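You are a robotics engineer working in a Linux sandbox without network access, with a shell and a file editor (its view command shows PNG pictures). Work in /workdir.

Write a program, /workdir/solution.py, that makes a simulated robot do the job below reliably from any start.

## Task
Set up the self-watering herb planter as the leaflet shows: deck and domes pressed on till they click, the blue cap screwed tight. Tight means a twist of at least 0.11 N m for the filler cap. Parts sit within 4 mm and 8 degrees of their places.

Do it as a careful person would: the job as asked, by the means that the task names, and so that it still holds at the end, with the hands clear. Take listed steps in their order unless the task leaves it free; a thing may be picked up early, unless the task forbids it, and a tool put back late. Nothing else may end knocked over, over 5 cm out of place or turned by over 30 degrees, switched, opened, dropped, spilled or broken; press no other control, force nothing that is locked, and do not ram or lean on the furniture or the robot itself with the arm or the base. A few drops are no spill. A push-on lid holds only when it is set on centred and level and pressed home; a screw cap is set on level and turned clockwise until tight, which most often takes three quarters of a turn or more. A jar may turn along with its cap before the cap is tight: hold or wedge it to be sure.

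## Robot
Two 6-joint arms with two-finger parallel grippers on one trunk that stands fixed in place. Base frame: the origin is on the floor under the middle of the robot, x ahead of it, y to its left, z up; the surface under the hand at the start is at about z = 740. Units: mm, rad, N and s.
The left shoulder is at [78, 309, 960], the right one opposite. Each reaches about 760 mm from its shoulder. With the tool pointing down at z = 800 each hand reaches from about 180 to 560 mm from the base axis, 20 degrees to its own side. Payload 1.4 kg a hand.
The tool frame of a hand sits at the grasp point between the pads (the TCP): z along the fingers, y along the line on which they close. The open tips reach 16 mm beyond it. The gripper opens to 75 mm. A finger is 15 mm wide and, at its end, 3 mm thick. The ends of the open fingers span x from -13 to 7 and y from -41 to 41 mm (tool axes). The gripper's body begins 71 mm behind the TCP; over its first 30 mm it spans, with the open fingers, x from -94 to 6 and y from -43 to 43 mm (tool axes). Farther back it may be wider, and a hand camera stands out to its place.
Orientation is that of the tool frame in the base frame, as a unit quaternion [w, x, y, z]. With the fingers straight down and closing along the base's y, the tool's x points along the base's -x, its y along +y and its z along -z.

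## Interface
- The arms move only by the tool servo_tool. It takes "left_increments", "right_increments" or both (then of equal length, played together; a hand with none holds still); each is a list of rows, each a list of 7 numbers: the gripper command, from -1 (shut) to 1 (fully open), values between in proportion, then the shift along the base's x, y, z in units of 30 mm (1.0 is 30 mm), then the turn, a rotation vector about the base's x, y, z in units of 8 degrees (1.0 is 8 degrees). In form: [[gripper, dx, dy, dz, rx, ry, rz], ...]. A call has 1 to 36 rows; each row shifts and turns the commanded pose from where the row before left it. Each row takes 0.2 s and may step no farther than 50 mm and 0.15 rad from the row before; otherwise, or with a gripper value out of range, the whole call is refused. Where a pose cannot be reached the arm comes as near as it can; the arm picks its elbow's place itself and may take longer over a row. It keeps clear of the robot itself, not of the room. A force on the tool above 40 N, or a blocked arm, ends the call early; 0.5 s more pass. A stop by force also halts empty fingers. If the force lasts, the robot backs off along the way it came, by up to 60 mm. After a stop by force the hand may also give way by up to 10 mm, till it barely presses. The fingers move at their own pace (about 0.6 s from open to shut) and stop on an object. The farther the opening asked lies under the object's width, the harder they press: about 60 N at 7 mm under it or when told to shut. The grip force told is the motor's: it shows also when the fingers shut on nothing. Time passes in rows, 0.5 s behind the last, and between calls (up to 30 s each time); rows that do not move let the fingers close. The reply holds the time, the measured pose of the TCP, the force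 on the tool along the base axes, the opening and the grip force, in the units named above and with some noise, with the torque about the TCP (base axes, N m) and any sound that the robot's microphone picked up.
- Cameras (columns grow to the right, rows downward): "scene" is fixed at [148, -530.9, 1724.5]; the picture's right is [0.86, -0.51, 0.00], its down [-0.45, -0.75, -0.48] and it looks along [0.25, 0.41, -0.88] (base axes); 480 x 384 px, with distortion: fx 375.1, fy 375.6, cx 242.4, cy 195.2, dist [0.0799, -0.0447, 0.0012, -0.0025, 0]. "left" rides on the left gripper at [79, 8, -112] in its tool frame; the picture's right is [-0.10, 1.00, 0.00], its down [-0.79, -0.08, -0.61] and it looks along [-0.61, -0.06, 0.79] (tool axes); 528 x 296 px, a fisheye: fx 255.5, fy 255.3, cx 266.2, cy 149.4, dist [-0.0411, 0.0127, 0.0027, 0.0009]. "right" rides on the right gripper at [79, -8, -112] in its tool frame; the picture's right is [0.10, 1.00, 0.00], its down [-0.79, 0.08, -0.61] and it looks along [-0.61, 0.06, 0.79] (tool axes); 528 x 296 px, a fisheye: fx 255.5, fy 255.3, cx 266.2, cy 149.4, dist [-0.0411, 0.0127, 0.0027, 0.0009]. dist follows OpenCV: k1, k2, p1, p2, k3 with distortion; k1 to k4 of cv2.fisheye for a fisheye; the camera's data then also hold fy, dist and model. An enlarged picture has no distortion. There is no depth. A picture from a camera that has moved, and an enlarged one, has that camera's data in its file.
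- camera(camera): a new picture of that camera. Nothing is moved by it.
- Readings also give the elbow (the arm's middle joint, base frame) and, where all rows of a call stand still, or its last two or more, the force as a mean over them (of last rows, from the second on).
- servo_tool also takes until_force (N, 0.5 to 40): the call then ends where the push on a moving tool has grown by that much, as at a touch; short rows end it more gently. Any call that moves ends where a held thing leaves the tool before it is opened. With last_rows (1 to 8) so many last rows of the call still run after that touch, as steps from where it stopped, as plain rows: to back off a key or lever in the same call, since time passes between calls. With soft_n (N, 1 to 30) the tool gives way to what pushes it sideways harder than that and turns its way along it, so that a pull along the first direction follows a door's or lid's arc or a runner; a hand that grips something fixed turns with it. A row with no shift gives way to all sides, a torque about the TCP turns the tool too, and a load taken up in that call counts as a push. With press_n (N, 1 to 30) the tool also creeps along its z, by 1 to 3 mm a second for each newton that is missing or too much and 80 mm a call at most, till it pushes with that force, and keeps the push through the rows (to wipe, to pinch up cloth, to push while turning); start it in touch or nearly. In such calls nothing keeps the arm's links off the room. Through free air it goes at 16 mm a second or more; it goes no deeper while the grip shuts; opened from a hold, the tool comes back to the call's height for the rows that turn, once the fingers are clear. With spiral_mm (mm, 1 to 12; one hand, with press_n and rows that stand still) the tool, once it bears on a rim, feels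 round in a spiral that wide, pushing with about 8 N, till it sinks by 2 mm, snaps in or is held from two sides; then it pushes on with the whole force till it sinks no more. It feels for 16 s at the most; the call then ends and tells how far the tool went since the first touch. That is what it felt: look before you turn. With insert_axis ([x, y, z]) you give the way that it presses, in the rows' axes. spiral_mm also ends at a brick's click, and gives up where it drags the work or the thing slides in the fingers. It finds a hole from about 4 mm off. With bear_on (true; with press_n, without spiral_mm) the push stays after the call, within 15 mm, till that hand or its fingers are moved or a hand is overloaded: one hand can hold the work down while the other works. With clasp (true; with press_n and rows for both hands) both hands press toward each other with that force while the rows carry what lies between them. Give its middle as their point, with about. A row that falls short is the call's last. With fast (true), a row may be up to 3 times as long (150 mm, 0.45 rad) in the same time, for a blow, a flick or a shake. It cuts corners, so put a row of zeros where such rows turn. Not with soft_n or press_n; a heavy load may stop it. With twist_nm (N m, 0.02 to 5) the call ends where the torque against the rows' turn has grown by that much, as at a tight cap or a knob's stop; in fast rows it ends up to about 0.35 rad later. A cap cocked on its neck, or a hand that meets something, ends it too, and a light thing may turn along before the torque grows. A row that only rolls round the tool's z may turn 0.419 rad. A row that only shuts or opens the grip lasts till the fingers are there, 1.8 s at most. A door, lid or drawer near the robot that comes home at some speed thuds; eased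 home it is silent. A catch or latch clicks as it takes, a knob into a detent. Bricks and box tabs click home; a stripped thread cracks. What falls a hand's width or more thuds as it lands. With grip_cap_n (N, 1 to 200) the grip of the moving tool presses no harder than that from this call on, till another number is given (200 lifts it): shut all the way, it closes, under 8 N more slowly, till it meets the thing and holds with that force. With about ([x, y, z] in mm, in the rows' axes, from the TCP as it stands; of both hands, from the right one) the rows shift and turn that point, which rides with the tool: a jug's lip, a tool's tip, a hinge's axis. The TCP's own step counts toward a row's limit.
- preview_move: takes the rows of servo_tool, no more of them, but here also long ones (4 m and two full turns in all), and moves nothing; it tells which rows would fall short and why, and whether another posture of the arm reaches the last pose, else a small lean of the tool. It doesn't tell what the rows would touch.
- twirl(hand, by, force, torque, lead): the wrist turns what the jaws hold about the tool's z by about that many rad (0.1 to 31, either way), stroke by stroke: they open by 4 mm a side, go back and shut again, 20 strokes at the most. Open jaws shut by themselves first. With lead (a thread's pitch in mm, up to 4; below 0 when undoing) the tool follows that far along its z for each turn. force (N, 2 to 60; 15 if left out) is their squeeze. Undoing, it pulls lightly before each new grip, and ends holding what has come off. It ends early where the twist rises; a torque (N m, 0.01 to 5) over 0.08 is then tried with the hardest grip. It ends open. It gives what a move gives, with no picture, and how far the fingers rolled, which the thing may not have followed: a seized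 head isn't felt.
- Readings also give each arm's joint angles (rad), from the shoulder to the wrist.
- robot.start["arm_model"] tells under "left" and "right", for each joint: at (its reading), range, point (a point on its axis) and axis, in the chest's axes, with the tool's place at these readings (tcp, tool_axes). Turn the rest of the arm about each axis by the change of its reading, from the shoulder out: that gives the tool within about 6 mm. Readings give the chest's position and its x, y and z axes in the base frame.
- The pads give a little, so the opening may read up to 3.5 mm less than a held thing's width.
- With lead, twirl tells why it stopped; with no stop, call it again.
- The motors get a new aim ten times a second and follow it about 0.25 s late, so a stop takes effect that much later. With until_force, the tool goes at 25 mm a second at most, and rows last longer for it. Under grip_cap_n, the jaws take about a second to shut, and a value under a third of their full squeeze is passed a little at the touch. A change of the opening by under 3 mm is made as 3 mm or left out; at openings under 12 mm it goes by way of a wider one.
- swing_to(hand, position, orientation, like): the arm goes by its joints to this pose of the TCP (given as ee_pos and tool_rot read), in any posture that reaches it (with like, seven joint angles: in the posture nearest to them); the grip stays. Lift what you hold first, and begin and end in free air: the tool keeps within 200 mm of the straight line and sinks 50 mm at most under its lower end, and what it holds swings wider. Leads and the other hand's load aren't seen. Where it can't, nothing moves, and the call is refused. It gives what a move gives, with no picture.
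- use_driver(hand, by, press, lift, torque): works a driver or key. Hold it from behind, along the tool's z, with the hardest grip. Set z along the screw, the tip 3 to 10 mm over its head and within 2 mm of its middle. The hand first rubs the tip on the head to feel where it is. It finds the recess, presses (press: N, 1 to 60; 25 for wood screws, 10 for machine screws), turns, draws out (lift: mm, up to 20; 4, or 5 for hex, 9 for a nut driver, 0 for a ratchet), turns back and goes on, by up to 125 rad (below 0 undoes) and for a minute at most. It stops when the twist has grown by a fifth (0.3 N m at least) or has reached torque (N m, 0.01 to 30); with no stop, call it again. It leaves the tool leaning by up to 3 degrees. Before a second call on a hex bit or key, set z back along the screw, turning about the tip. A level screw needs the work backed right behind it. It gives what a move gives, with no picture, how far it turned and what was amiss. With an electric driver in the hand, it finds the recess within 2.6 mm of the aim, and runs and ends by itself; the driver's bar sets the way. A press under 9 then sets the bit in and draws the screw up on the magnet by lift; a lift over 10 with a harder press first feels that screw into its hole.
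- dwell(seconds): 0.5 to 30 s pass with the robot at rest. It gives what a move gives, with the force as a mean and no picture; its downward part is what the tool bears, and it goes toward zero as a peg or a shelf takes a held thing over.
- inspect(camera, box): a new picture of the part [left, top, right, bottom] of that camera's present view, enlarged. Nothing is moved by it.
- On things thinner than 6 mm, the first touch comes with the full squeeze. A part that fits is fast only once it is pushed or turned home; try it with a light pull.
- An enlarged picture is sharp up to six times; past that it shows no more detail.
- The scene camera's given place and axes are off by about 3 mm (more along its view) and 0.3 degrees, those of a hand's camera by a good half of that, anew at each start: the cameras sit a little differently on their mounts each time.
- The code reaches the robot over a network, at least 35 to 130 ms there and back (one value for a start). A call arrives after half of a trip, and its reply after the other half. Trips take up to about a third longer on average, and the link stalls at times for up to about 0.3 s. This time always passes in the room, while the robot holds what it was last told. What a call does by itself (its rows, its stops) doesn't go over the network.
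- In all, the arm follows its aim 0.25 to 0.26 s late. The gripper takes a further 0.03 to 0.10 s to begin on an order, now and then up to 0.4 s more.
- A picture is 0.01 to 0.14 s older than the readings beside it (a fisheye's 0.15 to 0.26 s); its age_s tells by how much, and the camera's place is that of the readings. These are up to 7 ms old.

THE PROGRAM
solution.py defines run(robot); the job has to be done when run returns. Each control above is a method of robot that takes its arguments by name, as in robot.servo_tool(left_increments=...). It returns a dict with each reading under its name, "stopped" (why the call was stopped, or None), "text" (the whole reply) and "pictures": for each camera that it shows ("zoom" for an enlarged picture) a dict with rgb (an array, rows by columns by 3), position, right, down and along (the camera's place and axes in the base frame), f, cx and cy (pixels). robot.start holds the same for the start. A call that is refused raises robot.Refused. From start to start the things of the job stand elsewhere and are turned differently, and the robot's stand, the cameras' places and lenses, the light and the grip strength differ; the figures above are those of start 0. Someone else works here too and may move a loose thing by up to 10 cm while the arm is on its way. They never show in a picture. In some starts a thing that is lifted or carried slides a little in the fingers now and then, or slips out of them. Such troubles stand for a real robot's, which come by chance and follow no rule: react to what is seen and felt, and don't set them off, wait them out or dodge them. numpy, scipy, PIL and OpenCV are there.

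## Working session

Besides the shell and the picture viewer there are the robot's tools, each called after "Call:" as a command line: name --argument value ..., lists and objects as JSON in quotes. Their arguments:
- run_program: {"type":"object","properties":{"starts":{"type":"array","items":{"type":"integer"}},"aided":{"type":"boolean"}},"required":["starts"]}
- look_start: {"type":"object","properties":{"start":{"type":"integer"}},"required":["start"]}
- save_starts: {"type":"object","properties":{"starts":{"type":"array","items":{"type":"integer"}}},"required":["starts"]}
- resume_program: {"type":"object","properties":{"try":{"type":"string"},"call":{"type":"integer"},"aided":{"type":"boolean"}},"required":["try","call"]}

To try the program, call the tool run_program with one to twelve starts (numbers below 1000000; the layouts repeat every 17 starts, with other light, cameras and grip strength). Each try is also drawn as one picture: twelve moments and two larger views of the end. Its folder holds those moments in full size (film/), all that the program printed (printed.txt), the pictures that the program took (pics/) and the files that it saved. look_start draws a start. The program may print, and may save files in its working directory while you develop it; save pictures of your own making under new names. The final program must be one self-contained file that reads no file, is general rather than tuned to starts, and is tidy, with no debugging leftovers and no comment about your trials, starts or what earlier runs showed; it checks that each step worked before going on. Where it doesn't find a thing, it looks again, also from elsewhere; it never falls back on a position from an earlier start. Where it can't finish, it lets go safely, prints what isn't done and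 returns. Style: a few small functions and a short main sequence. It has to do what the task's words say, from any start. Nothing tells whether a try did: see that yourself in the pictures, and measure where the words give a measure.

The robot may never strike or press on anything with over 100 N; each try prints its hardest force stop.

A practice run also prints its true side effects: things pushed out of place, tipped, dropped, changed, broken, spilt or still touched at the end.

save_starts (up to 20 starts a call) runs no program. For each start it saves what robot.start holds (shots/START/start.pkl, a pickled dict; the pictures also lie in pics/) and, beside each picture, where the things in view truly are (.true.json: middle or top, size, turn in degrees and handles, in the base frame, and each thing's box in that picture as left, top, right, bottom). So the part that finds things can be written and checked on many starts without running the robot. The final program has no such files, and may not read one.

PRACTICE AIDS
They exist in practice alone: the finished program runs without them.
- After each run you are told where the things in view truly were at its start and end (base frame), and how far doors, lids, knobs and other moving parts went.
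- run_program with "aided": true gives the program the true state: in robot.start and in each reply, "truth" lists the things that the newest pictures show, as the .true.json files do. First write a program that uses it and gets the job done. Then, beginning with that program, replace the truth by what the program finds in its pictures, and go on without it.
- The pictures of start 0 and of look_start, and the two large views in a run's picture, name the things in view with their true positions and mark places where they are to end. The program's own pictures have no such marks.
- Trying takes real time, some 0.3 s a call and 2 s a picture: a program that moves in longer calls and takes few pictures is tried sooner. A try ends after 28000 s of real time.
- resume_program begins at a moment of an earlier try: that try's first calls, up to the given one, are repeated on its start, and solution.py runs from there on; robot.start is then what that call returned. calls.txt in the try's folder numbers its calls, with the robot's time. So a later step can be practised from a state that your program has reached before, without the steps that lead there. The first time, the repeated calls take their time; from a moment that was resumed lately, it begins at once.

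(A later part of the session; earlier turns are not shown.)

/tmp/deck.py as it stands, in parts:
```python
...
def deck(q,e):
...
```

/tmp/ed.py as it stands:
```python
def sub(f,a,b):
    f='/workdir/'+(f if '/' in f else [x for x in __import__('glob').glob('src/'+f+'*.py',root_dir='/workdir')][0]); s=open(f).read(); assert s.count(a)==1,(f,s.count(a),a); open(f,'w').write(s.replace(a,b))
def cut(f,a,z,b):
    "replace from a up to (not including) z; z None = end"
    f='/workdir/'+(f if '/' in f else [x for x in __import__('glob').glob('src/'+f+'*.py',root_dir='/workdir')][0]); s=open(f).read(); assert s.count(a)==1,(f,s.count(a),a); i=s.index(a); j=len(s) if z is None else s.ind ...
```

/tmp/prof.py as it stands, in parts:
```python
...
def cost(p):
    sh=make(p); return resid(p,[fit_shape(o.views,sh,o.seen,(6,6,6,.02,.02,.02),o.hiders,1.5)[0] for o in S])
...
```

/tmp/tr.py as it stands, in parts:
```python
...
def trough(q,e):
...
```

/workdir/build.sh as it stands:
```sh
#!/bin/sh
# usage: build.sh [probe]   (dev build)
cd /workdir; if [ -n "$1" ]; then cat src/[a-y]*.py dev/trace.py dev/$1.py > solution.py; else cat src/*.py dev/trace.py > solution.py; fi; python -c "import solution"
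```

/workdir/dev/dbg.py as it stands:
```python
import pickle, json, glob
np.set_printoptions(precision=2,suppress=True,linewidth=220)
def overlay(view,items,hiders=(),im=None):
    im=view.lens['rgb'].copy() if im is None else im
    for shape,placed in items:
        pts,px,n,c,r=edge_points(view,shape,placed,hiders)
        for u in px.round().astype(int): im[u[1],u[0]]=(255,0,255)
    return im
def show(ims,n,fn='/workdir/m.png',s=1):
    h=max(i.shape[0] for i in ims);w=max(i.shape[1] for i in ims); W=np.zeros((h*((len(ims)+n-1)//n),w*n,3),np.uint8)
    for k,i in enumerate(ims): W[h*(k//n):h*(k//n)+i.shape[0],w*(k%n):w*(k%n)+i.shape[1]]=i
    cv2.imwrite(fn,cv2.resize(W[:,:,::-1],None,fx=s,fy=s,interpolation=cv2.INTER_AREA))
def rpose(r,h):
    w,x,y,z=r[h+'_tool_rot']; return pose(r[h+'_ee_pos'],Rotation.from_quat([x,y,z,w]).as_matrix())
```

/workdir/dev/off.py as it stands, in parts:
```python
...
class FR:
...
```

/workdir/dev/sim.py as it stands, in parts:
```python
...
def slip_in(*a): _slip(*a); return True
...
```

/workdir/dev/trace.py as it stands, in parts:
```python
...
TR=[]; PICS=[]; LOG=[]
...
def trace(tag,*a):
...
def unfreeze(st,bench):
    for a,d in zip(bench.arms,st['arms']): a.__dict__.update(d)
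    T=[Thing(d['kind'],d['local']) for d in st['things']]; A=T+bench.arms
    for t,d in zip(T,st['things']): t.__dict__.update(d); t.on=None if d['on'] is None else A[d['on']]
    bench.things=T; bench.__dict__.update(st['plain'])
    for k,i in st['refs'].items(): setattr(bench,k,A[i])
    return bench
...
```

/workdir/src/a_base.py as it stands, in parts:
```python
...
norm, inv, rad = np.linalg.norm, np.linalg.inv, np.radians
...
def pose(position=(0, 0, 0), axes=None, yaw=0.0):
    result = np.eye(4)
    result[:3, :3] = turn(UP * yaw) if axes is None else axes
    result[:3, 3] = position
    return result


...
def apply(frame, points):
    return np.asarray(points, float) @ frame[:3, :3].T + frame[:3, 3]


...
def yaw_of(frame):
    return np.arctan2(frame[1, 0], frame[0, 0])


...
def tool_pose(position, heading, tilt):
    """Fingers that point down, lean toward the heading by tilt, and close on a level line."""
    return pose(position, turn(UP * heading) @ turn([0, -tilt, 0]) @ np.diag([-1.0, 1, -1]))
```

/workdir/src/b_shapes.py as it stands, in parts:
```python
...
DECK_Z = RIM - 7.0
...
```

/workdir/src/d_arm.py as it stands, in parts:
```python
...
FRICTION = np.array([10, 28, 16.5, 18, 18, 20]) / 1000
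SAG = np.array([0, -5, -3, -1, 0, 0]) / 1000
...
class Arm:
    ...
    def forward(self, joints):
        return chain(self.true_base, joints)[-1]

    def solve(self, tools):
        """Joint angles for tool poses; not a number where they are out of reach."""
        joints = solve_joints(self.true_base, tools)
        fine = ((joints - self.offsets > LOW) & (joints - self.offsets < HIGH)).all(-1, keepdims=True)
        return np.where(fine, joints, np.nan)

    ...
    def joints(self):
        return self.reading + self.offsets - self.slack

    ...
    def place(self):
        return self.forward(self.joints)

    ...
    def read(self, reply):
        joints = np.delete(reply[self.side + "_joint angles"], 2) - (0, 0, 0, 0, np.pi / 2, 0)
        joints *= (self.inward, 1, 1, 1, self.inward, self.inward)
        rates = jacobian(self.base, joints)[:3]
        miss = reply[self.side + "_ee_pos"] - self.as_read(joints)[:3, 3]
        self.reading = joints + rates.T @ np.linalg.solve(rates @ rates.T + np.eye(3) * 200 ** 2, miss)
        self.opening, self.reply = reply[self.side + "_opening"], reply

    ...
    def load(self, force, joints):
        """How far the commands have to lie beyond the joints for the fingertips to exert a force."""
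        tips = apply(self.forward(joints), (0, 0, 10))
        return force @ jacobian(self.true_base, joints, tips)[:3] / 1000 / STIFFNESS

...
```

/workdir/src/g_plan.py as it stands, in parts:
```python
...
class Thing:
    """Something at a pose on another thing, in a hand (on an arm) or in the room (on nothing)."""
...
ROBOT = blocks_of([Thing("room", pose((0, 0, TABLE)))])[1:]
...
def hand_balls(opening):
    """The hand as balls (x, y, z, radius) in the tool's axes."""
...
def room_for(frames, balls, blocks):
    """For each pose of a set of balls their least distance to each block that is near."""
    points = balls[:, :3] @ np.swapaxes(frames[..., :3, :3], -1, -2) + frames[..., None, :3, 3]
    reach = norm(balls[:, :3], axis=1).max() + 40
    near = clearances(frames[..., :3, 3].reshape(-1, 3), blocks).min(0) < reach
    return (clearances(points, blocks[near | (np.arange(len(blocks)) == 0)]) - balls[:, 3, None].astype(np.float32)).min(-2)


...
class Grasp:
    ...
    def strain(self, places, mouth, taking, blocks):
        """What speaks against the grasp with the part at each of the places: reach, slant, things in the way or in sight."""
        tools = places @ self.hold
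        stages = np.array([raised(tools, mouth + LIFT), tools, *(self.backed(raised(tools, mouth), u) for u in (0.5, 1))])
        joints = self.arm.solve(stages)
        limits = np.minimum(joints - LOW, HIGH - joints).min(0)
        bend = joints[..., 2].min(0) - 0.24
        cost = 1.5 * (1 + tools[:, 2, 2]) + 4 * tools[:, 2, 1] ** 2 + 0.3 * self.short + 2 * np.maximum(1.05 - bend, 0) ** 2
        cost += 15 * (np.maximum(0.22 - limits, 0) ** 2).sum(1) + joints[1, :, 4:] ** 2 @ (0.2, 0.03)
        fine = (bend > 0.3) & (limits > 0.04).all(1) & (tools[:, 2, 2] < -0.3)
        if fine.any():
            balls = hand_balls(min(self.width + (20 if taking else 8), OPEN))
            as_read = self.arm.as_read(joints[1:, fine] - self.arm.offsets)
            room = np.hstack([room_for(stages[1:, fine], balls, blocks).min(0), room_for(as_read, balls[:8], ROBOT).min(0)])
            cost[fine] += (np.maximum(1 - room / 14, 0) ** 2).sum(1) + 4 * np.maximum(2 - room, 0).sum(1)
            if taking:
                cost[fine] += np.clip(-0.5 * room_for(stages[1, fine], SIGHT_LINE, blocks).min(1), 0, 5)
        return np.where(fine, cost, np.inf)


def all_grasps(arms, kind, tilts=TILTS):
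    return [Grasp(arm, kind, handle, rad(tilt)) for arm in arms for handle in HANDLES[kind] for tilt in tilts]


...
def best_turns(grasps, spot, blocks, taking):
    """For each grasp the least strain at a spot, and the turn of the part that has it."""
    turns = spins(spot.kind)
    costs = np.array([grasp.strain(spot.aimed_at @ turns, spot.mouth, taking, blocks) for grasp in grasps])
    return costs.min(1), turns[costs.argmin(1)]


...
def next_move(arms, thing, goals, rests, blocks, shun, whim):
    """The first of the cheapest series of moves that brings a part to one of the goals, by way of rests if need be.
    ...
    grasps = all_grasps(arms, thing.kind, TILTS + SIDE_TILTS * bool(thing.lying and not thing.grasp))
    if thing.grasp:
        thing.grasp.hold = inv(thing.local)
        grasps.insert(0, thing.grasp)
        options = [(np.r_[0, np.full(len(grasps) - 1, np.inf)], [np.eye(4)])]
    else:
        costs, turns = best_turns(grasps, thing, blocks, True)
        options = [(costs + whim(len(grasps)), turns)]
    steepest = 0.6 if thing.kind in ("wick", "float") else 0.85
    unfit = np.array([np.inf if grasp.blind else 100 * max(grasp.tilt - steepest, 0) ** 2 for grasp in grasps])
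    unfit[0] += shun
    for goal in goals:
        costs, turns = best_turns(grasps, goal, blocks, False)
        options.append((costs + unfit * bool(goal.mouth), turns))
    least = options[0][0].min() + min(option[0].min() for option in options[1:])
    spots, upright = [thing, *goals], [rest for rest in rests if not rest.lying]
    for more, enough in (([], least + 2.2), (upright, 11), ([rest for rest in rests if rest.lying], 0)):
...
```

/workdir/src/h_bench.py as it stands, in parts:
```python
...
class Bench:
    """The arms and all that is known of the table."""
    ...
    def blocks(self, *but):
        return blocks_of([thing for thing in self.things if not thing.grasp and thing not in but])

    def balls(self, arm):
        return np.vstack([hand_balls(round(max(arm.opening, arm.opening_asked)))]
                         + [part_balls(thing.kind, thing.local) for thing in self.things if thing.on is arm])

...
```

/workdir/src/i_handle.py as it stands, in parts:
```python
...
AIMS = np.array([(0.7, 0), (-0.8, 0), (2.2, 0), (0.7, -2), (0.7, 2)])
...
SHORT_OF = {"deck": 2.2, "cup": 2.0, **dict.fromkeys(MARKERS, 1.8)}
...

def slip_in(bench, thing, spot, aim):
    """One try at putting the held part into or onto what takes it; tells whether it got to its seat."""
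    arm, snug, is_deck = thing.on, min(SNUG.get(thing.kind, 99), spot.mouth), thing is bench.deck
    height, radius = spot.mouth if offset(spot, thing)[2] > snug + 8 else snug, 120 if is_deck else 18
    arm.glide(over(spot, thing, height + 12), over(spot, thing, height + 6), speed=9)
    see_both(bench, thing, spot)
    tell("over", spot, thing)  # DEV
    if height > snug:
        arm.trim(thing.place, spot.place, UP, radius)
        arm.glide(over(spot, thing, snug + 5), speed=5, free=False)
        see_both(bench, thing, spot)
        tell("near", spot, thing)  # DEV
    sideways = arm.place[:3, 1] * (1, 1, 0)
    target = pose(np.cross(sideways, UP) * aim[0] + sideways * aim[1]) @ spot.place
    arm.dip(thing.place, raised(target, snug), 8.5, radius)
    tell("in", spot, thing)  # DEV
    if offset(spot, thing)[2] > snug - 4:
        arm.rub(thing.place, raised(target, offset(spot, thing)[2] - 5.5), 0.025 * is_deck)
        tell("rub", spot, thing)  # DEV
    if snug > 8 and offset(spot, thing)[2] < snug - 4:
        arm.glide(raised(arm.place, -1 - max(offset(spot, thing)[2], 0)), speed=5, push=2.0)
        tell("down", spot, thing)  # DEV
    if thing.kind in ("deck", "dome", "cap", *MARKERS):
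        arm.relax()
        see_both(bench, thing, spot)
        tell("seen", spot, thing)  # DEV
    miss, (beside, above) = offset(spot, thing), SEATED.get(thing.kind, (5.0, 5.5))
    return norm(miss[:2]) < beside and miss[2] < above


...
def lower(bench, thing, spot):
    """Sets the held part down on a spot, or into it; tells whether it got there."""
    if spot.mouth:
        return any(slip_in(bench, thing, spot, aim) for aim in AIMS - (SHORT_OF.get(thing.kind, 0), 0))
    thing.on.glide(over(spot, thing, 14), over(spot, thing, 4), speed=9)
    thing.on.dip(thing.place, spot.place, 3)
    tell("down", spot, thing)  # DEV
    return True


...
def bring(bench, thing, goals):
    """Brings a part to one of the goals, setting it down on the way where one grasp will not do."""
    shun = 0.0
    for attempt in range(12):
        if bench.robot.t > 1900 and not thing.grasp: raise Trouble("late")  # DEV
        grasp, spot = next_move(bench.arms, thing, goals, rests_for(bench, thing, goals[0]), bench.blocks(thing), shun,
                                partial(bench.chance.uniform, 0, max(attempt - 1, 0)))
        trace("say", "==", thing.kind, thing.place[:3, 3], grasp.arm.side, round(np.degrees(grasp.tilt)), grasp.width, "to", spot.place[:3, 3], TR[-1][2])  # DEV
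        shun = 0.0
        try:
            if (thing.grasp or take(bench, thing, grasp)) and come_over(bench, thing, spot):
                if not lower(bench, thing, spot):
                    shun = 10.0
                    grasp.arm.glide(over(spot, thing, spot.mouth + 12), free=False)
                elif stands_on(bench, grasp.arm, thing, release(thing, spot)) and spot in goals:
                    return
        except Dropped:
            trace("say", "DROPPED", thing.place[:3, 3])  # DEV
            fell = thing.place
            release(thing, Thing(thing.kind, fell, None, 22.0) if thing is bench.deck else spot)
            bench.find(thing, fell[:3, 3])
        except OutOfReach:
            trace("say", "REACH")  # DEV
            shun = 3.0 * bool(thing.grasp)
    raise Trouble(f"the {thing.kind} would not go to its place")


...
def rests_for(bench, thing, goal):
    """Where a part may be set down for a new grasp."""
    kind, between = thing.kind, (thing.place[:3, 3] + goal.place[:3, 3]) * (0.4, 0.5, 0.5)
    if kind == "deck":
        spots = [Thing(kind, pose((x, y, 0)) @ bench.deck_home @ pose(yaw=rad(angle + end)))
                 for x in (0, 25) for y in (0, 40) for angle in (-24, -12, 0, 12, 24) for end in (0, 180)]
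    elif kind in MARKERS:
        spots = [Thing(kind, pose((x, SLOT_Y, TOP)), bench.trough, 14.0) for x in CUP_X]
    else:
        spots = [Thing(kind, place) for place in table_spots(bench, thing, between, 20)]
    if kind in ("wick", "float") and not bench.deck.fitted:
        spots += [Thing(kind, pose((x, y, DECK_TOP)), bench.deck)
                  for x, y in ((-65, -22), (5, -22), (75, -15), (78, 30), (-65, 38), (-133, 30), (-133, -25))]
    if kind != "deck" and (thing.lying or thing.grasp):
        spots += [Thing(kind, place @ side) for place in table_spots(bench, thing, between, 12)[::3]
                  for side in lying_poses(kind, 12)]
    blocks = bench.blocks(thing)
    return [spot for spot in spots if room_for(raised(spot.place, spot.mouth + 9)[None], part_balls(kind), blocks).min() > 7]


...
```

```bash
cd /workdir && python dev/lg.py 017 55 deck cups | cut -c1-300; python dev/lg.py 018 72 deck cups | cut -c1-300; python dev/lg.py 018 71 deck cups | cut -c1-400; cat > /tmp/t.py <<'E'
exec(open('/workdir/dev/off.py').read())
for run,s in(('017',55),('018',72),('018',71),('018',67)):
    st=pickle.load(open(f'/workdir/runs/{run}_start{s}/snap_deck.pkl','rb')); b=unfreeze(st,Bench(FR)); d=b.deck
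    print(s,d.place[:3,3],np.degrees(yaw_of(d.place)),b.trough.place[:3,3],np.degrees(yaw_of(b.trough.place)))
    G=all_grasps(b.arms,'deck'); goal=Thing('deck',pose((0,0,DECK_Z)),b.trough,22); bl=b.blocks(d)
    c0=best_turns(G,d,bl,True)[0]; c1=best_turns(G,goal,bl,False)[0]
    print('  take',[(G[i].arm.side[0],round(np.degrees(G[i].tilt)),G[i].width,round(c0[i],1),round(c1[i],1)) for i in np.argsort(c0)[:6]])
    print('  put ',[(G[i].arm.side[0],round(np.degrees(G[i].tilt)),G[i].width,round(c0[i],1),round(c1[i],1)) for i in np.argsort(c1)[:6]])
    g,sp=next_move(b.arms,d,[goal],rests_for(b,d,goal),bl,0,lambda n:np.zeros(n)); print('  ',g.arm.side,round(np.degrees(g.tilt)),g.width,sp.place[:3,3],TR[-1][2])
E
OMP_NUM_THREADS=1 python /tmp/t.py | sed 's/np.float64//g'
```

```text
deck@288,39,740 L0 w8 >313,79,740 c15.33 a(1,-3,0) g7.8 {way -2.8} h#43(-1,0,0,0,0,0) D(-2,0,0,1) L#44(-4,2,0,0)
deck@313,79,740 L10 w70 >525,31,800 c14.23 a(1,1,1) g69.8 h#48(1,0,0,0,0,0) O(-1,4,26,0) N(1,0,5,2) I(1,1,4,2) R(0,1,1,0) S(0,0,1,0) L#53(0,0,0,0)
press@1,1,76 L20 T(0,1,-4) <heard: snap> b20

deck@288,40,740 L0 w8 >313,80,740 c15.34 a(0,-1,-1) g7.7 {way -3.0} h#69(-1,0,0,0,0,0) D(-3,3,1,0) L#70(-4,4,1,0)
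deck@314,75,741 L10 w70 >525,34,799 c9.43 a(1,0,0) g69.7 h#74(1,0,0,0,0,0) O(2,1,24,1) N(2,1,8,1) I(1,2,3,1) S(0,2,4,1) L#79(0,0,0,0)
press@1,1,76 L20 T(0,-1,-5) <heard: snap> b20

deck@361,47,740 L0 w20.8 >361,47,740 c5.19 a(3,3,0) g20.8 h#44(-1,1,0,0,0,0) D(1,-1,1,0) L#45(2,-3,1,0)
deck@361,47,740 L-15 w8 >361,47,740 c4.18 a(1,-4,1) g7.7 {way -11.6} h#49(0,1,2,0,1,0) D(1,0,1,1) L#50(0,2,1,0)
deck@361,47,740 L20 w70 >522,18,799 c2.79 a(0,-4,15) a(5,-2,13) a(0,1,2) g69.6 h#56(0,1,2,-1,2,0) O(2,1,22,1) N(0,1,11,0) I(-4,1,2,0) S(-5,1,3,1) O(-4,0,9,1) I(-5,0,2,0) S(-5,0,3,1) O(-5,2,9,0) I(-6,0,4,0) R(-4,1,2,1) S(-5,0,3,1) O(-5,1,8,1) I(-5,0,3,0) S(-5,3,4,1) O(4,-1,14,0) I(3,-4,9,0) R(2,-6,8,1) S(3,-7,8,1)
deck@511,26,828 L21 w70 >361,47,740 c8.25 h#68(-1,0,0,0,1,0) D(-4,-2,3,1) L#69(-8,-2,1,0)
deck@370,48,741 R20 w70 >519,21,800 c3.24 a(3,-1,0) g69.6 h#73(-1,0,0,0,-1,0) O(1,1,22,1) N(3,2,6,1) I(2,2,4,1) R(3,1,1,0) S(2,1,3,0) L#78(0,0,0,0)
press@1,1,76 L20 T(0,0,-6) <heard: snap> b20
55 [287.61  38.91 740.  ] -90.69572421964719 [524.92  31.09 741.73] 85.0859633620757
  take [('l', 0, 8, (0.0), (inf)), ('l', 0, 20.8, (0.0), (inf)), ('r', 0, 20.8, (0.0), (inf)), ('r', 10, 8, (0.0), (inf)), ('r', 0, 8, (0.0), (inf)), ('l', 10, 8, (0.0), (inf))]
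  put  [('l', 20, 70, (inf), (0.3)), ('l', 28, 70, (inf), (0.4)), ('l', 35, 70, (inf), (0.5)), ('l', 28, 8, (inf), (0.5)), ('r', 35, 70, (inf), (0.5)), ('r', 35, 8, (inf), (0.5))]
   right 0 20.8 [312.61  38.91 740.  ] 30.674818300747088
72 [287.61  39.88 740.  ] -90.52557593761728 [525.15  33.8  741.42] 85.36740179778616
  take [('l', 0, 8, (0.0), (inf)), ('l', 0, 20.8, (0.0), (inf)), ('r', 0, 20.8, (0.0), (inf)), ('r', 10, 8, (0.0), (inf)), ('l', 10, 8, (0.0), (inf)), ('r', 0, 8, (0.0), (inf))]
  put  [('l', 20, 70, (inf), (0.3)), ('l', 28, 70, (inf), (0.4)), ('l', 35, 70, (inf), (0.5)), ('l', 28, 8, (inf), (0.5)), ('r', 35, 70, (inf), (0.5)), ('l', 35, 8, (inf), (0.5))]
   right 0 20.8 [312.61  39.88 740.  ] 29.35169732956346
71 [361.08  47.42 740.  ] -89.34881449512164 [521.31  18.52 741.33] 85.81084741322285
  take [('l', 0, 20.8, (0.0), (inf)), ('l', 10, 20.8, (0.0), (inf)), ('r', 10, 20.8, (0.1), (inf)), ('l', -15, 20.8, (0.1), (inf)), ('r', 0, 20.8, (0.1), (inf)), ('l', 10, 8, (0.2), (inf))]
  put  [('l', 20, 70, (inf), (0.4)), ('l', 28, 70, (inf), (0.4)), ('l', 35, 70, (inf), (0.5)), ('l', 28, 8, (inf), (0.5)), ('r', 35, 70, (inf), (0.5)), ('r', 28, 70, (inf), (0.5))]
   left 0 20.8 [361.08  47.42 740.  ] 5.621795549302261
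67 [381.4  -24.18 740.  ] -91.85629758083839 [562.18 -34.61 740.86] -90.83591264970062
  take [('l', 0, 20.8, (0.0), (inf)), ('r', 0, 20.8, (0.0), (inf)), ('l', 10, 20.8, (0.0), (inf)), ('r', 10, 20.8, (0.0), (inf)), ('r', 10, 8, (0.1), (inf)), ('l', 20, 20.8, (0.1), (inf))]
  put  [('l', 35, 20.8, (91.0), (0.3)), ('r', 35, 20.8, (114.7), (0.4)), ('l', 41, 20.8, (196.4), (0.4)), ('r', 41, 20.8, (220.1), (0.4)), ('l', 28, 20.8, (10.1), (0.5)), ('r', 28, 20.8, (27.8), (0.5))]
   right 0 20.8 [406.4  -24.18 740.  ] 2.687186727500988
```

```bash
cd /workdir && cat > /tmp/e1.py <<'E'
exec(open('/tmp/ed.py').read())
cut('g','            as_read = self.arm.as_read','            if taking:','''            room = room_for(stages[1:, fine], balls, blocks).min(0)
            cost[fine] += (np.maximum(1 - room / 14, 0) ** 2).sum(1) + 4 * np.maximum(2 - room, 0).sum(1)
            as_read = self.arm.as_read(joints[1, fine] - self.arm.offsets)
            cost[fine] += 2 * np.maximum(1 - room_for(as_read, balls[:2], ROBOT).min(1), 0)
''')
sub('g','steepest = 0.6 if thing.kind in ("wick", "float") else 0.85','steepest = 0.6 if thing.kind in ("wick", "float", "cup") else 0.85')
sub('i','for x in (0, 25) for y in (0, 40)','for x in (0, 25, 55) for y in (0, 40)')
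sub('i','def slip_in(bench, thing, spot, aim):','def slip_in(bench, thing, spot, attempt):')
sub('i','''    sideways = arm.place[:3, 1] * (1, 1, 0)
''','''    sideways, aim = arm.place[:3, 1] * (1, 1, 0), AIMS[attempt] - (SHORT_OF.get(thing.kind, 0), 0)
''')
sub('i','norm(miss[:2]) < beside and','norm(miss[:2]) < beside + attempt and')
sub('i','any(slip_in(bench, thing, spot, aim) for aim in AIMS - (SHORT_OF.get(thing.kind, 0), 0))','any(slip_in(bench, thing, spot, attempt) for attempt in range(len(AIMS)))')
sub('i','> 1900 and','> 2300 and')
E
python /tmp/e1.py; ./build.sh; OMP_NUM_THREADS=1 python /tmp/t.py | sed 's/np.float64//g' | grep -v -e take -e put
```

```text
55 [287.61  38.91 740.  ] -90.69572421964719 [524.92  31.09 741.73] 85.0859633620757
   left 0 8 [342.61  78.91 740.  ] 3.2501929256061377
72 [287.61  39.88 740.  ] -90.52557593761728 [525.15  33.8  741.42] 85.36740179778616
   left 0 8 [342.61  79.88 740.  ] 3.1973361952855743
71 [361.08  47.42 740.  ] -89.34881449512164 [521.31  18.52 741.33] 85.81084741322285
   left 0 20.8 [361.08  47.42 740.  ] 5.1939348124553355
67 [381.4  -24.18 740.  ] -91.85629758083839 [562.18 -34.61 740.86] -90.83591264970062
   left 28 20.8 [561.86 -34.   798.85] 1.9139662009180796
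```

```bash
cd /workdir && cat > /tmp/t2.py <<'E'
exec(open('/workdir/dev/off.py').read())
st=pickle.load(open(f'/workdir/runs/018_start67/snap_deck.pkl','rb')); b=unfreeze(st,Bench(FR)); a=b.arms[0]
T=pickle.load(open('/workdir/runs/018_start67/trace.pkl','rb')); B=hand_balls(40)
def c(q): t=a.as_read(q); return apply(t,B[:2,:3]).round().tolist(),room_for(t[None],B[:2],ROBOT).min().round(1)
for e in T:
    if e[0]=='sent': t=e[2]; q=e[3]
    if e[0]=='follow' and 326<t<372: print(round(t),'goal',*c(e[2][-1]-a.offsets),'cmd',c(e[2][-1]-a.offsets+e[3]*FRICTION+SAG)[1],'got',*c(q))
for s in (55,52):
  T=pickle.load(open(f'/workdir/runs/017_start{s}/trace.pkl','rb'))
  for e in T:
    if e[0]=='sent' and e[1]=='left' and c(e[3])[1]<6: print(s,round(e[2]),*c(e[3]))
E
python /tmp/t2.py
```

```text
330 goal [[172.0, 32.0, 897.0], [174.0, 50.0, 899.0]] 19.5 cmd 8.6 got [[171.0, 33.0, 895.0], [174.0, 51.0, 897.0]] 17.7
333 goal [[188.0, 27.0, 842.0], [190.0, 45.0, 844.0]] 3.7 cmd 9.8 got [[181.0, 30.0, 867.0], [184.0, 48.0, 868.0]] -1.2
336 goal [[187.0, 27.0, 841.0], [189.0, 45.0, 843.0]] 2.9 cmd 9.0 got [[181.0, 30.0, 866.0], [184.0, 48.0, 868.0]] -1.3
339 goal [[187.0, 27.0, 841.0], [189.0, 45.0, 843.0]] 2.7 cmd 8.7 got [[182.0, 29.0, 866.0], [185.0, 47.0, 867.0]] -0.9
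343 goal [[165.0, 33.0, 923.0], [169.0, 51.0, 924.0]] 44.7 cmd 56.2 got [[166.0, 34.0, 926.0], [170.0, 52.0, 927.0]] 47.9
346 goal [[169.0, 29.0, 895.0], [171.0, 47.0, 897.0]] 17.5 cmd 6.7 got [[168.0, 27.0, 892.0], [170.0, 45.0, 894.0]] 14.3
348 goal [[188.0, 28.0, 842.0], [190.0, 45.0, 844.0]] 4.0 cmd 10.0 got [[176.0, 28.0, 870.0], [178.0, 46.0, 872.0]] -3.6
351 goal [[187.0, 28.0, 842.0], [189.0, 46.0, 844.0]] 3.5 cmd 9.5 got [[180.0, 26.0, 867.0], [183.0, 43.0, 868.0]] -2.3
354 goal [[188.0, 28.0, 841.0], [190.0, 46.0, 843.0]] 3.9 cmd 10.0 got [[178.0, 26.0, 868.0], [180.0, 44.0, 869.0]] -3.7
358 goal [[162.0, 30.0, 924.0], [165.0, 48.0, 925.0]] 43.9 cmd 57.8 got [[161.0, 30.0, 922.0], [164.0, 48.0, 923.0]] 43.1
361 goal [[169.0, 29.0, 896.0], [171.0, 47.0, 898.0]] 18.2 cmd 7.6 got [[168.0, 29.0, 887.0], [170.0, 47.0, 889.0]] 8.8
363 goal [[187.0, 27.0, 842.0], [190.0, 45.0, 844.0]] 3.6 cmd 9.6 got [[172.0, 30.0, 873.0], [174.0, 48.0, 875.0]] -4.0
366 goal [[187.0, 28.0, 842.0], [189.0, 46.0, 844.0]] 3.3 cmd 9.4 got [[180.0, 27.0, 867.0], [183.0, 44.0, 868.0]] -1.9
370 goal [[188.0, 28.0, 841.0], [190.0, 46.0, 843.0]] 3.8 cmd 9.9 got [[180.0, 26.0, 867.0], [183.0, 44.0, 868.0]] -1.9
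55 406 [[167.0, 142.0, 877.0], [175.0, 159.0, 877.0]] -0.8
55 408 [[168.0, 142.0, 877.0], [175.0, 159.0, 877.0]] -0.7
52 403 [[190.0, 73.0, 857.0], [191.0, 91.0, 857.0]] 5.9
52 405 [[187.0, 74.0, 859.0], [188.0, 92.0, 859.0]] 3.1
52 407 [[189.0, 73.0, 858.0], [190.0, 91.0, 858.0]] 5.1
52 408 [[189.0, 73.0, 858.0], [190.0, 91.0, 858.0]] 5.0
```

Call:
save_starts --starts '[63,64,65,66,67,68,71,72,74,77,78,79,51,52,53,54,55,57,58,59]'

```text
shots/63: start.pkl, pics/000_scene.true.json, pics/000_right.true.json, pics/000_left.true.json
shots/64: start.pkl, pics/000_scene.true.json, pics/000_right.true.json, pics/000_left.true.json
shots/65: start.pkl, pics/000_scene.true.json, pics/000_right.true.json, pics/000_left.true.json
shots/66: start.pkl, pics/000_scene.true.json, pics/000_right.true.json, pics/000_left.true.json
shots/67: start.pkl, pics/000_scene.true.json, pics/000_right.true.json, pics/000_left.true.json
shots/68: start.pkl, pics/000_scene.true.json, pics/000_right.true.json, pics/000_left.true.json
shots/71: start.pkl, pics/000_scene.true.json, pics/000_right.true.json, pics/000_left.true.json
shots/72: start.pkl, pics/000_scene.true.json, pics/000_right.true.json, pics/000_left.true.json
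shots/74: start.pkl, pics/000_scene.true.json, pics/000_right.true.json, pics/000_left.true.json
shots/77: start.pkl, pics/000_scene.true.json, pics/000_right.true.json, pics/000_left.true.json
shots/78: start.pkl, pics/000_scene.true.json, pics/000_right.true.json, pics/000_left.true.json
shots/79: start.pkl, pics/000_scene.true.json, pics/000_right.true.json, pics/000_left.true.json
shots/51: start.pkl, pics/000_scene.true.json, pics/000_right.true.json, pics/000_left.true.json
shots/52: start.pkl, pics/000_scene.true.json, pics/000_right.true.json, pics/000_left.true.json
shots/53: start.pkl, pics/000_scene.true.json, pics/000_right.true.json, pics/000_left.true.json
shots/54: start.pkl, pics/000_scene.true.json, pics/000_right.true.json, pics/000_left.true.json
shots/55: start.pkl, pics/000_scene.true.json, pics/000_right.true.json, pics/000_left.true.json
shots/57: start.pkl, pics/000_scene.true.json, pics/000_right.true.json, pics/000_left.true.json
shots/58: start.pkl, pics/000_scene.true.json, pics/000_right.true.json, pics/000_left.true.json
shots/59: start.pkl, pics/000_scene.true.json, pics/000_right.true.json, pics/000_left.true.json
```

```bash
cd /workdir && cat > /tmp/t2.py <<'E'
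exec(open('/workdir/dev/off.py').read())
np.set_printoptions(precision=0,sign=' ')
import os; R=[]
for run,ss in(('018',(63,64,65,66,67,68,71,72,74,77,78,79)),('017',(51,52,53,54,55,57,58,59))):
  for s in ss:
    st=pickle.load(open(f'/workdir/runs/{run}_start{s}/snap_wicks.pkl','rb')); b=unfreeze(st,Bench(FR))
    t={x['name']:x for x in json.load(open(f'/workdir/shots/{s}/pics/000_scene.true.json'))['things']}
    e=[th.place[:2,3]-t['planter '+th.kind]['centre'][:2] for th in(b.trough,b.deck)]
    D=[]
    for a in b.arms:
        q=a.solve(tool_pose((*b.deck.place[:2,3],830),-a.inward*-.7,.2)); D.append((a.forward(q)-a.as_read(q-a.offsets))[:3,3])
    print(s,'err',*e,'disp',*D,'offs',b.arms[0].offsets*1e3,b.arms[1].offsets*1e3); R.append((e[1],D[0][:2],D[1][:2]))
R=np.array(R); print('rms err',np.sqrt((R[:,0]**2).mean(0)),'mean',R[:,0].mean(0),'after mean disp',np.sqrt(((R[:,0]-R[:,1:].mean(1))**2).mean(0)),'true disp',np.sqrt(((R[:,1:]-R[:,:1])**2).mean((0,1))))
E
python /tmp/t2.py
```

```text
63 err [ 1.  8.] [ 1.  5.] disp [ 4. 11. -3.] [-1.  8. -2.] offs [ 10.  28.   8.   3. -21.  30.] [ 16.  25. -15. -16.   1.  15.]
64 err [-4.  3.] [-4.  2.] disp [-2.  8. -3.] [-3. -0. -3.] offs [  2.  24.   4.  16. -14.  14.] [17. 21.  6. -5. 33. 42.]
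65 err [-1. -9.] [-1. -6.] disp [-2. -5. -4.] [  1. -12.  -3.] offs [ -6.  30.  -2. -17.  30.   3.] [-20.  14.   7.  14.  -4. -22.]
66 err [-14.  -2.] [-15.  -2.] disp [-12.  16.  -7.] [ -9. -17.  -7.] offs [  6.  14.   5.  72.  11. -22.] [  2.  22.   9.  58.  32.  60.]
67 err [ 21. -13.] [20. -9.] disp [ 10. -22.  -2.] [18. -2. -0.] offs [   1.    9.  -21.  -74.   36. -109.] [-27.  17. -10. -45.  -5. -12.]
68 err [ 1. -3.] [ 0. -3.] disp [ 0. -1. -0.] [ 3. -8. -5.] offs [-12.  20.  10. -20. -22. -26.] [-11.  15.   0.   7.   4.  13.]
71 err [-0. -6.] [-1. -5.] disp [-2. -1. -3.] [  2. -11.  -5.] offs [  0.  27.  10. -13.  32.  -9.] [-15.  15.   9.   8. -19. -57.]
72 err [ 3. -2.] [ 3. -2.] disp [ 1. -3.  1.] [ 5. -5. -6.] offs [  0.   7.  -3. -12.   9. -10.] [  1.  29.  -7.   0.   6. -73.]
74 err [ 2. -0.] [ 2. -2.] disp [ 1.  3. -3.] [ 4. -0. -1.] offs [ 10.  27.   9. -15.  24.   8.] [  9.  17.  -4. -15.  30. -25.]
77 err [-1. -4.] [-1. -3.] disp [-2. -0. -1.] [ 1. -8. -4.] offs [-10.  17.   2.  -2. -13. -40.] [ -1.  25.   4.   8.  14. -21.]
78 err [ -5. -15.] [-4. -9.] disp [-3. -8. -2.] [  2. -27.  -7.] offs [-37.  25.   7. -24.  -2.  78.] [-31.  27.  -4.  78.  10.   9.]
79 err [-5. -3.] [-6. -1.] disp [-4.  3. -3.] [ -3. -12.  -7.] offs [-10.  19.   1.  14.  -5.  22.] [-8. 19.  5. 34. -0. 24.]
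51 err [ 1. -4.] [-0. -3.] disp [ 0. -2. -1.] [ 2. -8. -4.] offs [-16.  23.   7. -17. -24. -24.] [-9. 20.  6.  3.  8. 20.]
52 err [ 6.  4.] [ 6.  2.] disp [ 3.  5. -2.] [ 5.  6. -3.] offs [ 23.  14.   6. -13.  21. -32.] [  0.  22.  -9. -29. -26. -31.]
53 err [-4.  5.] [-5.  3.] disp [-4.  9. -2.] [-4.  1. -4.] offs [  1.  16.  11.  18. -29.   7.] [ 18.  15.  -4.   2.  23. -19.]
54 err [ 0. -6.] [-1. -5.] disp [-2. -1. -2.] [  2. -11.  -4.] offs [  1.  29.   7. -11.  31. -13.] [-15.  14.   9.   8. -20. -55.]
55 err [ 3. -4.] [ 3. -3.] disp [ 1. -4.  1.] [ 5. -6. -5.] offs [ -0.  11.  -5. -11.  12. -10.] [ -1.  28.  -2.  -2.   8. -71.]
57 err [ 3. -0.] [ 3. -1.] disp [ 2.  2. -3.] [ 5.  1. -0.] offs [ 11.  28.   7. -16.  23.   3.] [ 11.  20. -12. -10.  32. -26.]
58 err [ 4. -5.] [ 3. -2.] disp [ 2. -3. -2.] [ 3. -7. -2.] offs [-10.  19.   6. -28.   3.  41.] [-24.  21.   6.  -5. -30.  -3.]
59 err [ 5. -3.] [ 5. -2.] disp [ 3. -5. -2.] [ 5. -3. -1.] offs [ -7.  18.  -4. -24.  -8. -22.] [-21.  13.   1. -12. -33.  -5.]
rms err [ 7.  4.] mean [ 0. -2.] after mean disp [ 2.  3.] true disp [ 3.  7.]
```

```bash
cd /workdir && ls -la . src dev && wc -l src/*.py && cat build.sh && cat /tmp/t.py
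```

```text
.:
total 6976
drwxr-xr-x  9 agent agent    4096 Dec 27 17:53 .
drwxr-xr-x 22 root  root     4096 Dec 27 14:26 ..
drwx------  3 agent agent    4096 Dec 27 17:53 .config
-rw-r--r--  1 agent agent 4785681 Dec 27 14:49 all.png
-rwxr-xr-x  1 agent agent     218 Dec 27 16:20 build.sh
drwxr-xr-x  3 agent agent    4096 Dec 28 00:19 dev
-rw-r--r--  1 agent agent 2202764 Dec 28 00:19 m.png
-rw-r--r--  1 agent agent     306 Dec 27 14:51 mont.py
drwxr-xr-x  2 agent agent    4096 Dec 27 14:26 pics
-rwxr-xr-x  1 agent agent     399 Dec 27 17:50 res.sh
drwxr-xr-x 83 agent agent    4096 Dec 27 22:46 runs
drwxr-xr-x 39 agent agent    4096 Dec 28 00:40 shots
-rw-r--r--  1 agent agent  100421 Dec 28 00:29 solution.py
drwxr-xr-x  2 agent agent    4096 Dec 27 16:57 src
drwxr-xr-x  3 agent agent    4096 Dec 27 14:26 start0

dev:
total 160
drwxr-xr-x 3 agent agent 4096 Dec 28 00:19 .
drwxr-xr-x 9 agent agent 4096 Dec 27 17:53 ..
-rw-r--r-- 1 agent agent  975 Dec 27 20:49 an.py
drwxr-xr-x 2 agent agent 4096 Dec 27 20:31 cal
-rw-r--r-- 1 agent agent  669 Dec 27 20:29 calall.py
-rw-r--r-- 1 agent agent  809 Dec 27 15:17 dbg.py
-rw-r--r-- 1 agent agent  856 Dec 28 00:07 fo.py
-rw-r--r-- 1 agent agent 4819 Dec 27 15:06 geo.py
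-rw-r--r-- 1 agent agent 1273 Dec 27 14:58 kin0.py
-rw-r--r-- 1 agent agent 1569 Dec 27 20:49 lg.py
-rw-r--r-- 1 agent agent 2597 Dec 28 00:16 off.py
-rw-r--r-- 1 agent agent 2721 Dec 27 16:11 p10.py
-rw-r--r-- 1 agent agent 1222 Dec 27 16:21 p11.py
-rw-r--r-- 1 agent agent  797 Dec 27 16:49 p12.py
-rw-r--r-- 1 agent agent 2276 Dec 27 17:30 p13.py
-rw-r--r-- 1 agent agent 2874 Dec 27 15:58 p8.py
-rw-r--r-- 1 agent agent  843 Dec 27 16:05 p9.py
-rw-r--r-- 1 agent agent 1811 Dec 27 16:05 pbase.py
-rw-r--r-- 1 agent agent  664 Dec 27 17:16 sh.py
-rw-r--r-- 1 agent agent  910 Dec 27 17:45 sh2.py
-rw-r--r-- 1 agent agent  831 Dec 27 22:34 sh3.py
-rw-r--r-- 1 agent agent 3776 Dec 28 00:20 sim.py
-rw-r--r-- 1 agent agent 1265 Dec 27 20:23 st.py
-rw-r--r-- 1 agent agent  846 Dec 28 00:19 tr.py
-rw-r--r-- 1 agent agent 4591 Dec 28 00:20 trace.py
-rw-r--r-- 1 agent agent 1245 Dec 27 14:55 x0.py
-rw-r--r-- 1 agent agent  972 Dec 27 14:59 x1.py
-rw-r--r-- 1 agent agent  991 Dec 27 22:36 x10.py
-rw-r--r-- 1 agent agent 1506 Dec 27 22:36 x11.py
-rw-r--r-- 1 agent agent  523 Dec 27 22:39 x12.py
-rw-r--r-- 1 agent agent  781 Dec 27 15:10 x2.py
-rw-r--r-- 1 agent agent  705 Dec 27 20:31 x3.py
-rw-r--r-- 1 agent agent  981 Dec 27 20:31 x4.py
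-rw-r--r-- 1 agent agent  602 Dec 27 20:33 x5.py
-rw-r--r-- 1 agent agent 1173 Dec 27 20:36 x6.py
-rw-r--r-- 1 agent agent  632 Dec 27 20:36 x7.py
-rw-r--r-- 1 agent agent  597 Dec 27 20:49 x8.py
-rw-r--r-- 1 agent agent  759 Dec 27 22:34 x9.py

src:
total 124
drwxr-xr-x 2 agent agent  4096 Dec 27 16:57 .
drwxr-xr-x 9 agent agent  4096 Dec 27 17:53 ..
-rw-r--r-- 1 agent agent  2398 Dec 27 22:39 a_base.py
-rw-r--r-- 1 agent agent  7954 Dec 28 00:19 b_shapes.py
-rw-r--r-- 1 agent agent 12700 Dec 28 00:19 c_vision.py
-rw-r--r-- 1 agent agent 13504 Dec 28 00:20 d_arm.py
-rw-r--r-- 1 agent agent  7018 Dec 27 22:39 e_find.py
-rw-r--r-- 1 agent agent  5180 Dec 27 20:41 f_parts.py
-rw-r--r-- 1 agent agent 13499 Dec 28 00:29 g_plan.py
-rw-r--r-- 1 agent agent 12086 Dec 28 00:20 h_bench.py
-rw-r--r-- 1 agent agent 17149 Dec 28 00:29 i_handle.py
-rw-r--r-- 1 agent agent  4342 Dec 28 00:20 z_main.py
   91 src/a_base.py
  157 src/b_shapes.py
  231 src/c_vision.py
  257 src/d_arm.py
  132 src/e_find.py
   98 src/f_parts.py
  276 src/g_plan.py
  203 src/h_bench.py
  349 src/i_handle.py
  117 src/z_main.py
 1911 total
#!/bin/sh
# usage: build.sh [probe]   (dev build)
cd /workdir; if [ -n "$1" ]; then cat src/[a-y]*.py dev/trace.py dev/$1.py > solution.py; else cat src/*.py dev/trace.py > solution.py; fi; python -c "import solution"
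exec(open('/workdir/dev/off.py').read())
for run,s in(('017',55),('018',72),('018',71),('018',67)):
    st=pickle.load(open(f'/workdir/runs/{run}_start{s}/snap_deck.pkl','rb')); b=unfreeze(st,Bench(FR)); d=b.deck
    print(s,d.place[:3,3],np.degrees(yaw_of(d.place)),b.trough.place[:3,3],np.degrees(yaw_of(b.trough.place)))
    G=all_grasps(b.arms,'deck'); goal=Thing('deck',pose((0,0,DECK_Z)),b.trough,22); bl=b.blocks(d)
    c0=best_turns(G,d,bl,True)[0]; c1=best_turns(G,goal,bl,False)[0]
    print('  take',[(G[i].arm.side[0],round(np.degrees(G[i].tilt)),G[i].width,round(c0[i],1),round(c1[i],1)) for i in np.argsort(c0)[:6]])
    print('  put ',[(G[i].arm.side[0],round(np.degrees(G[i].tilt)),G[i].width,round(c0[i],1),round(c1[i],1)) for i in np.argsort(c1)[:6]])
    g,sp=next_move(b.arms,d,[goal],rests_for(b,d,goal),bl,0,lambda n:np.zeros(n)); print('  ',g.arm.side,round(np.degrees(g.tilt)),g.width,sp.place[:3,3],TR[-1][2])
```

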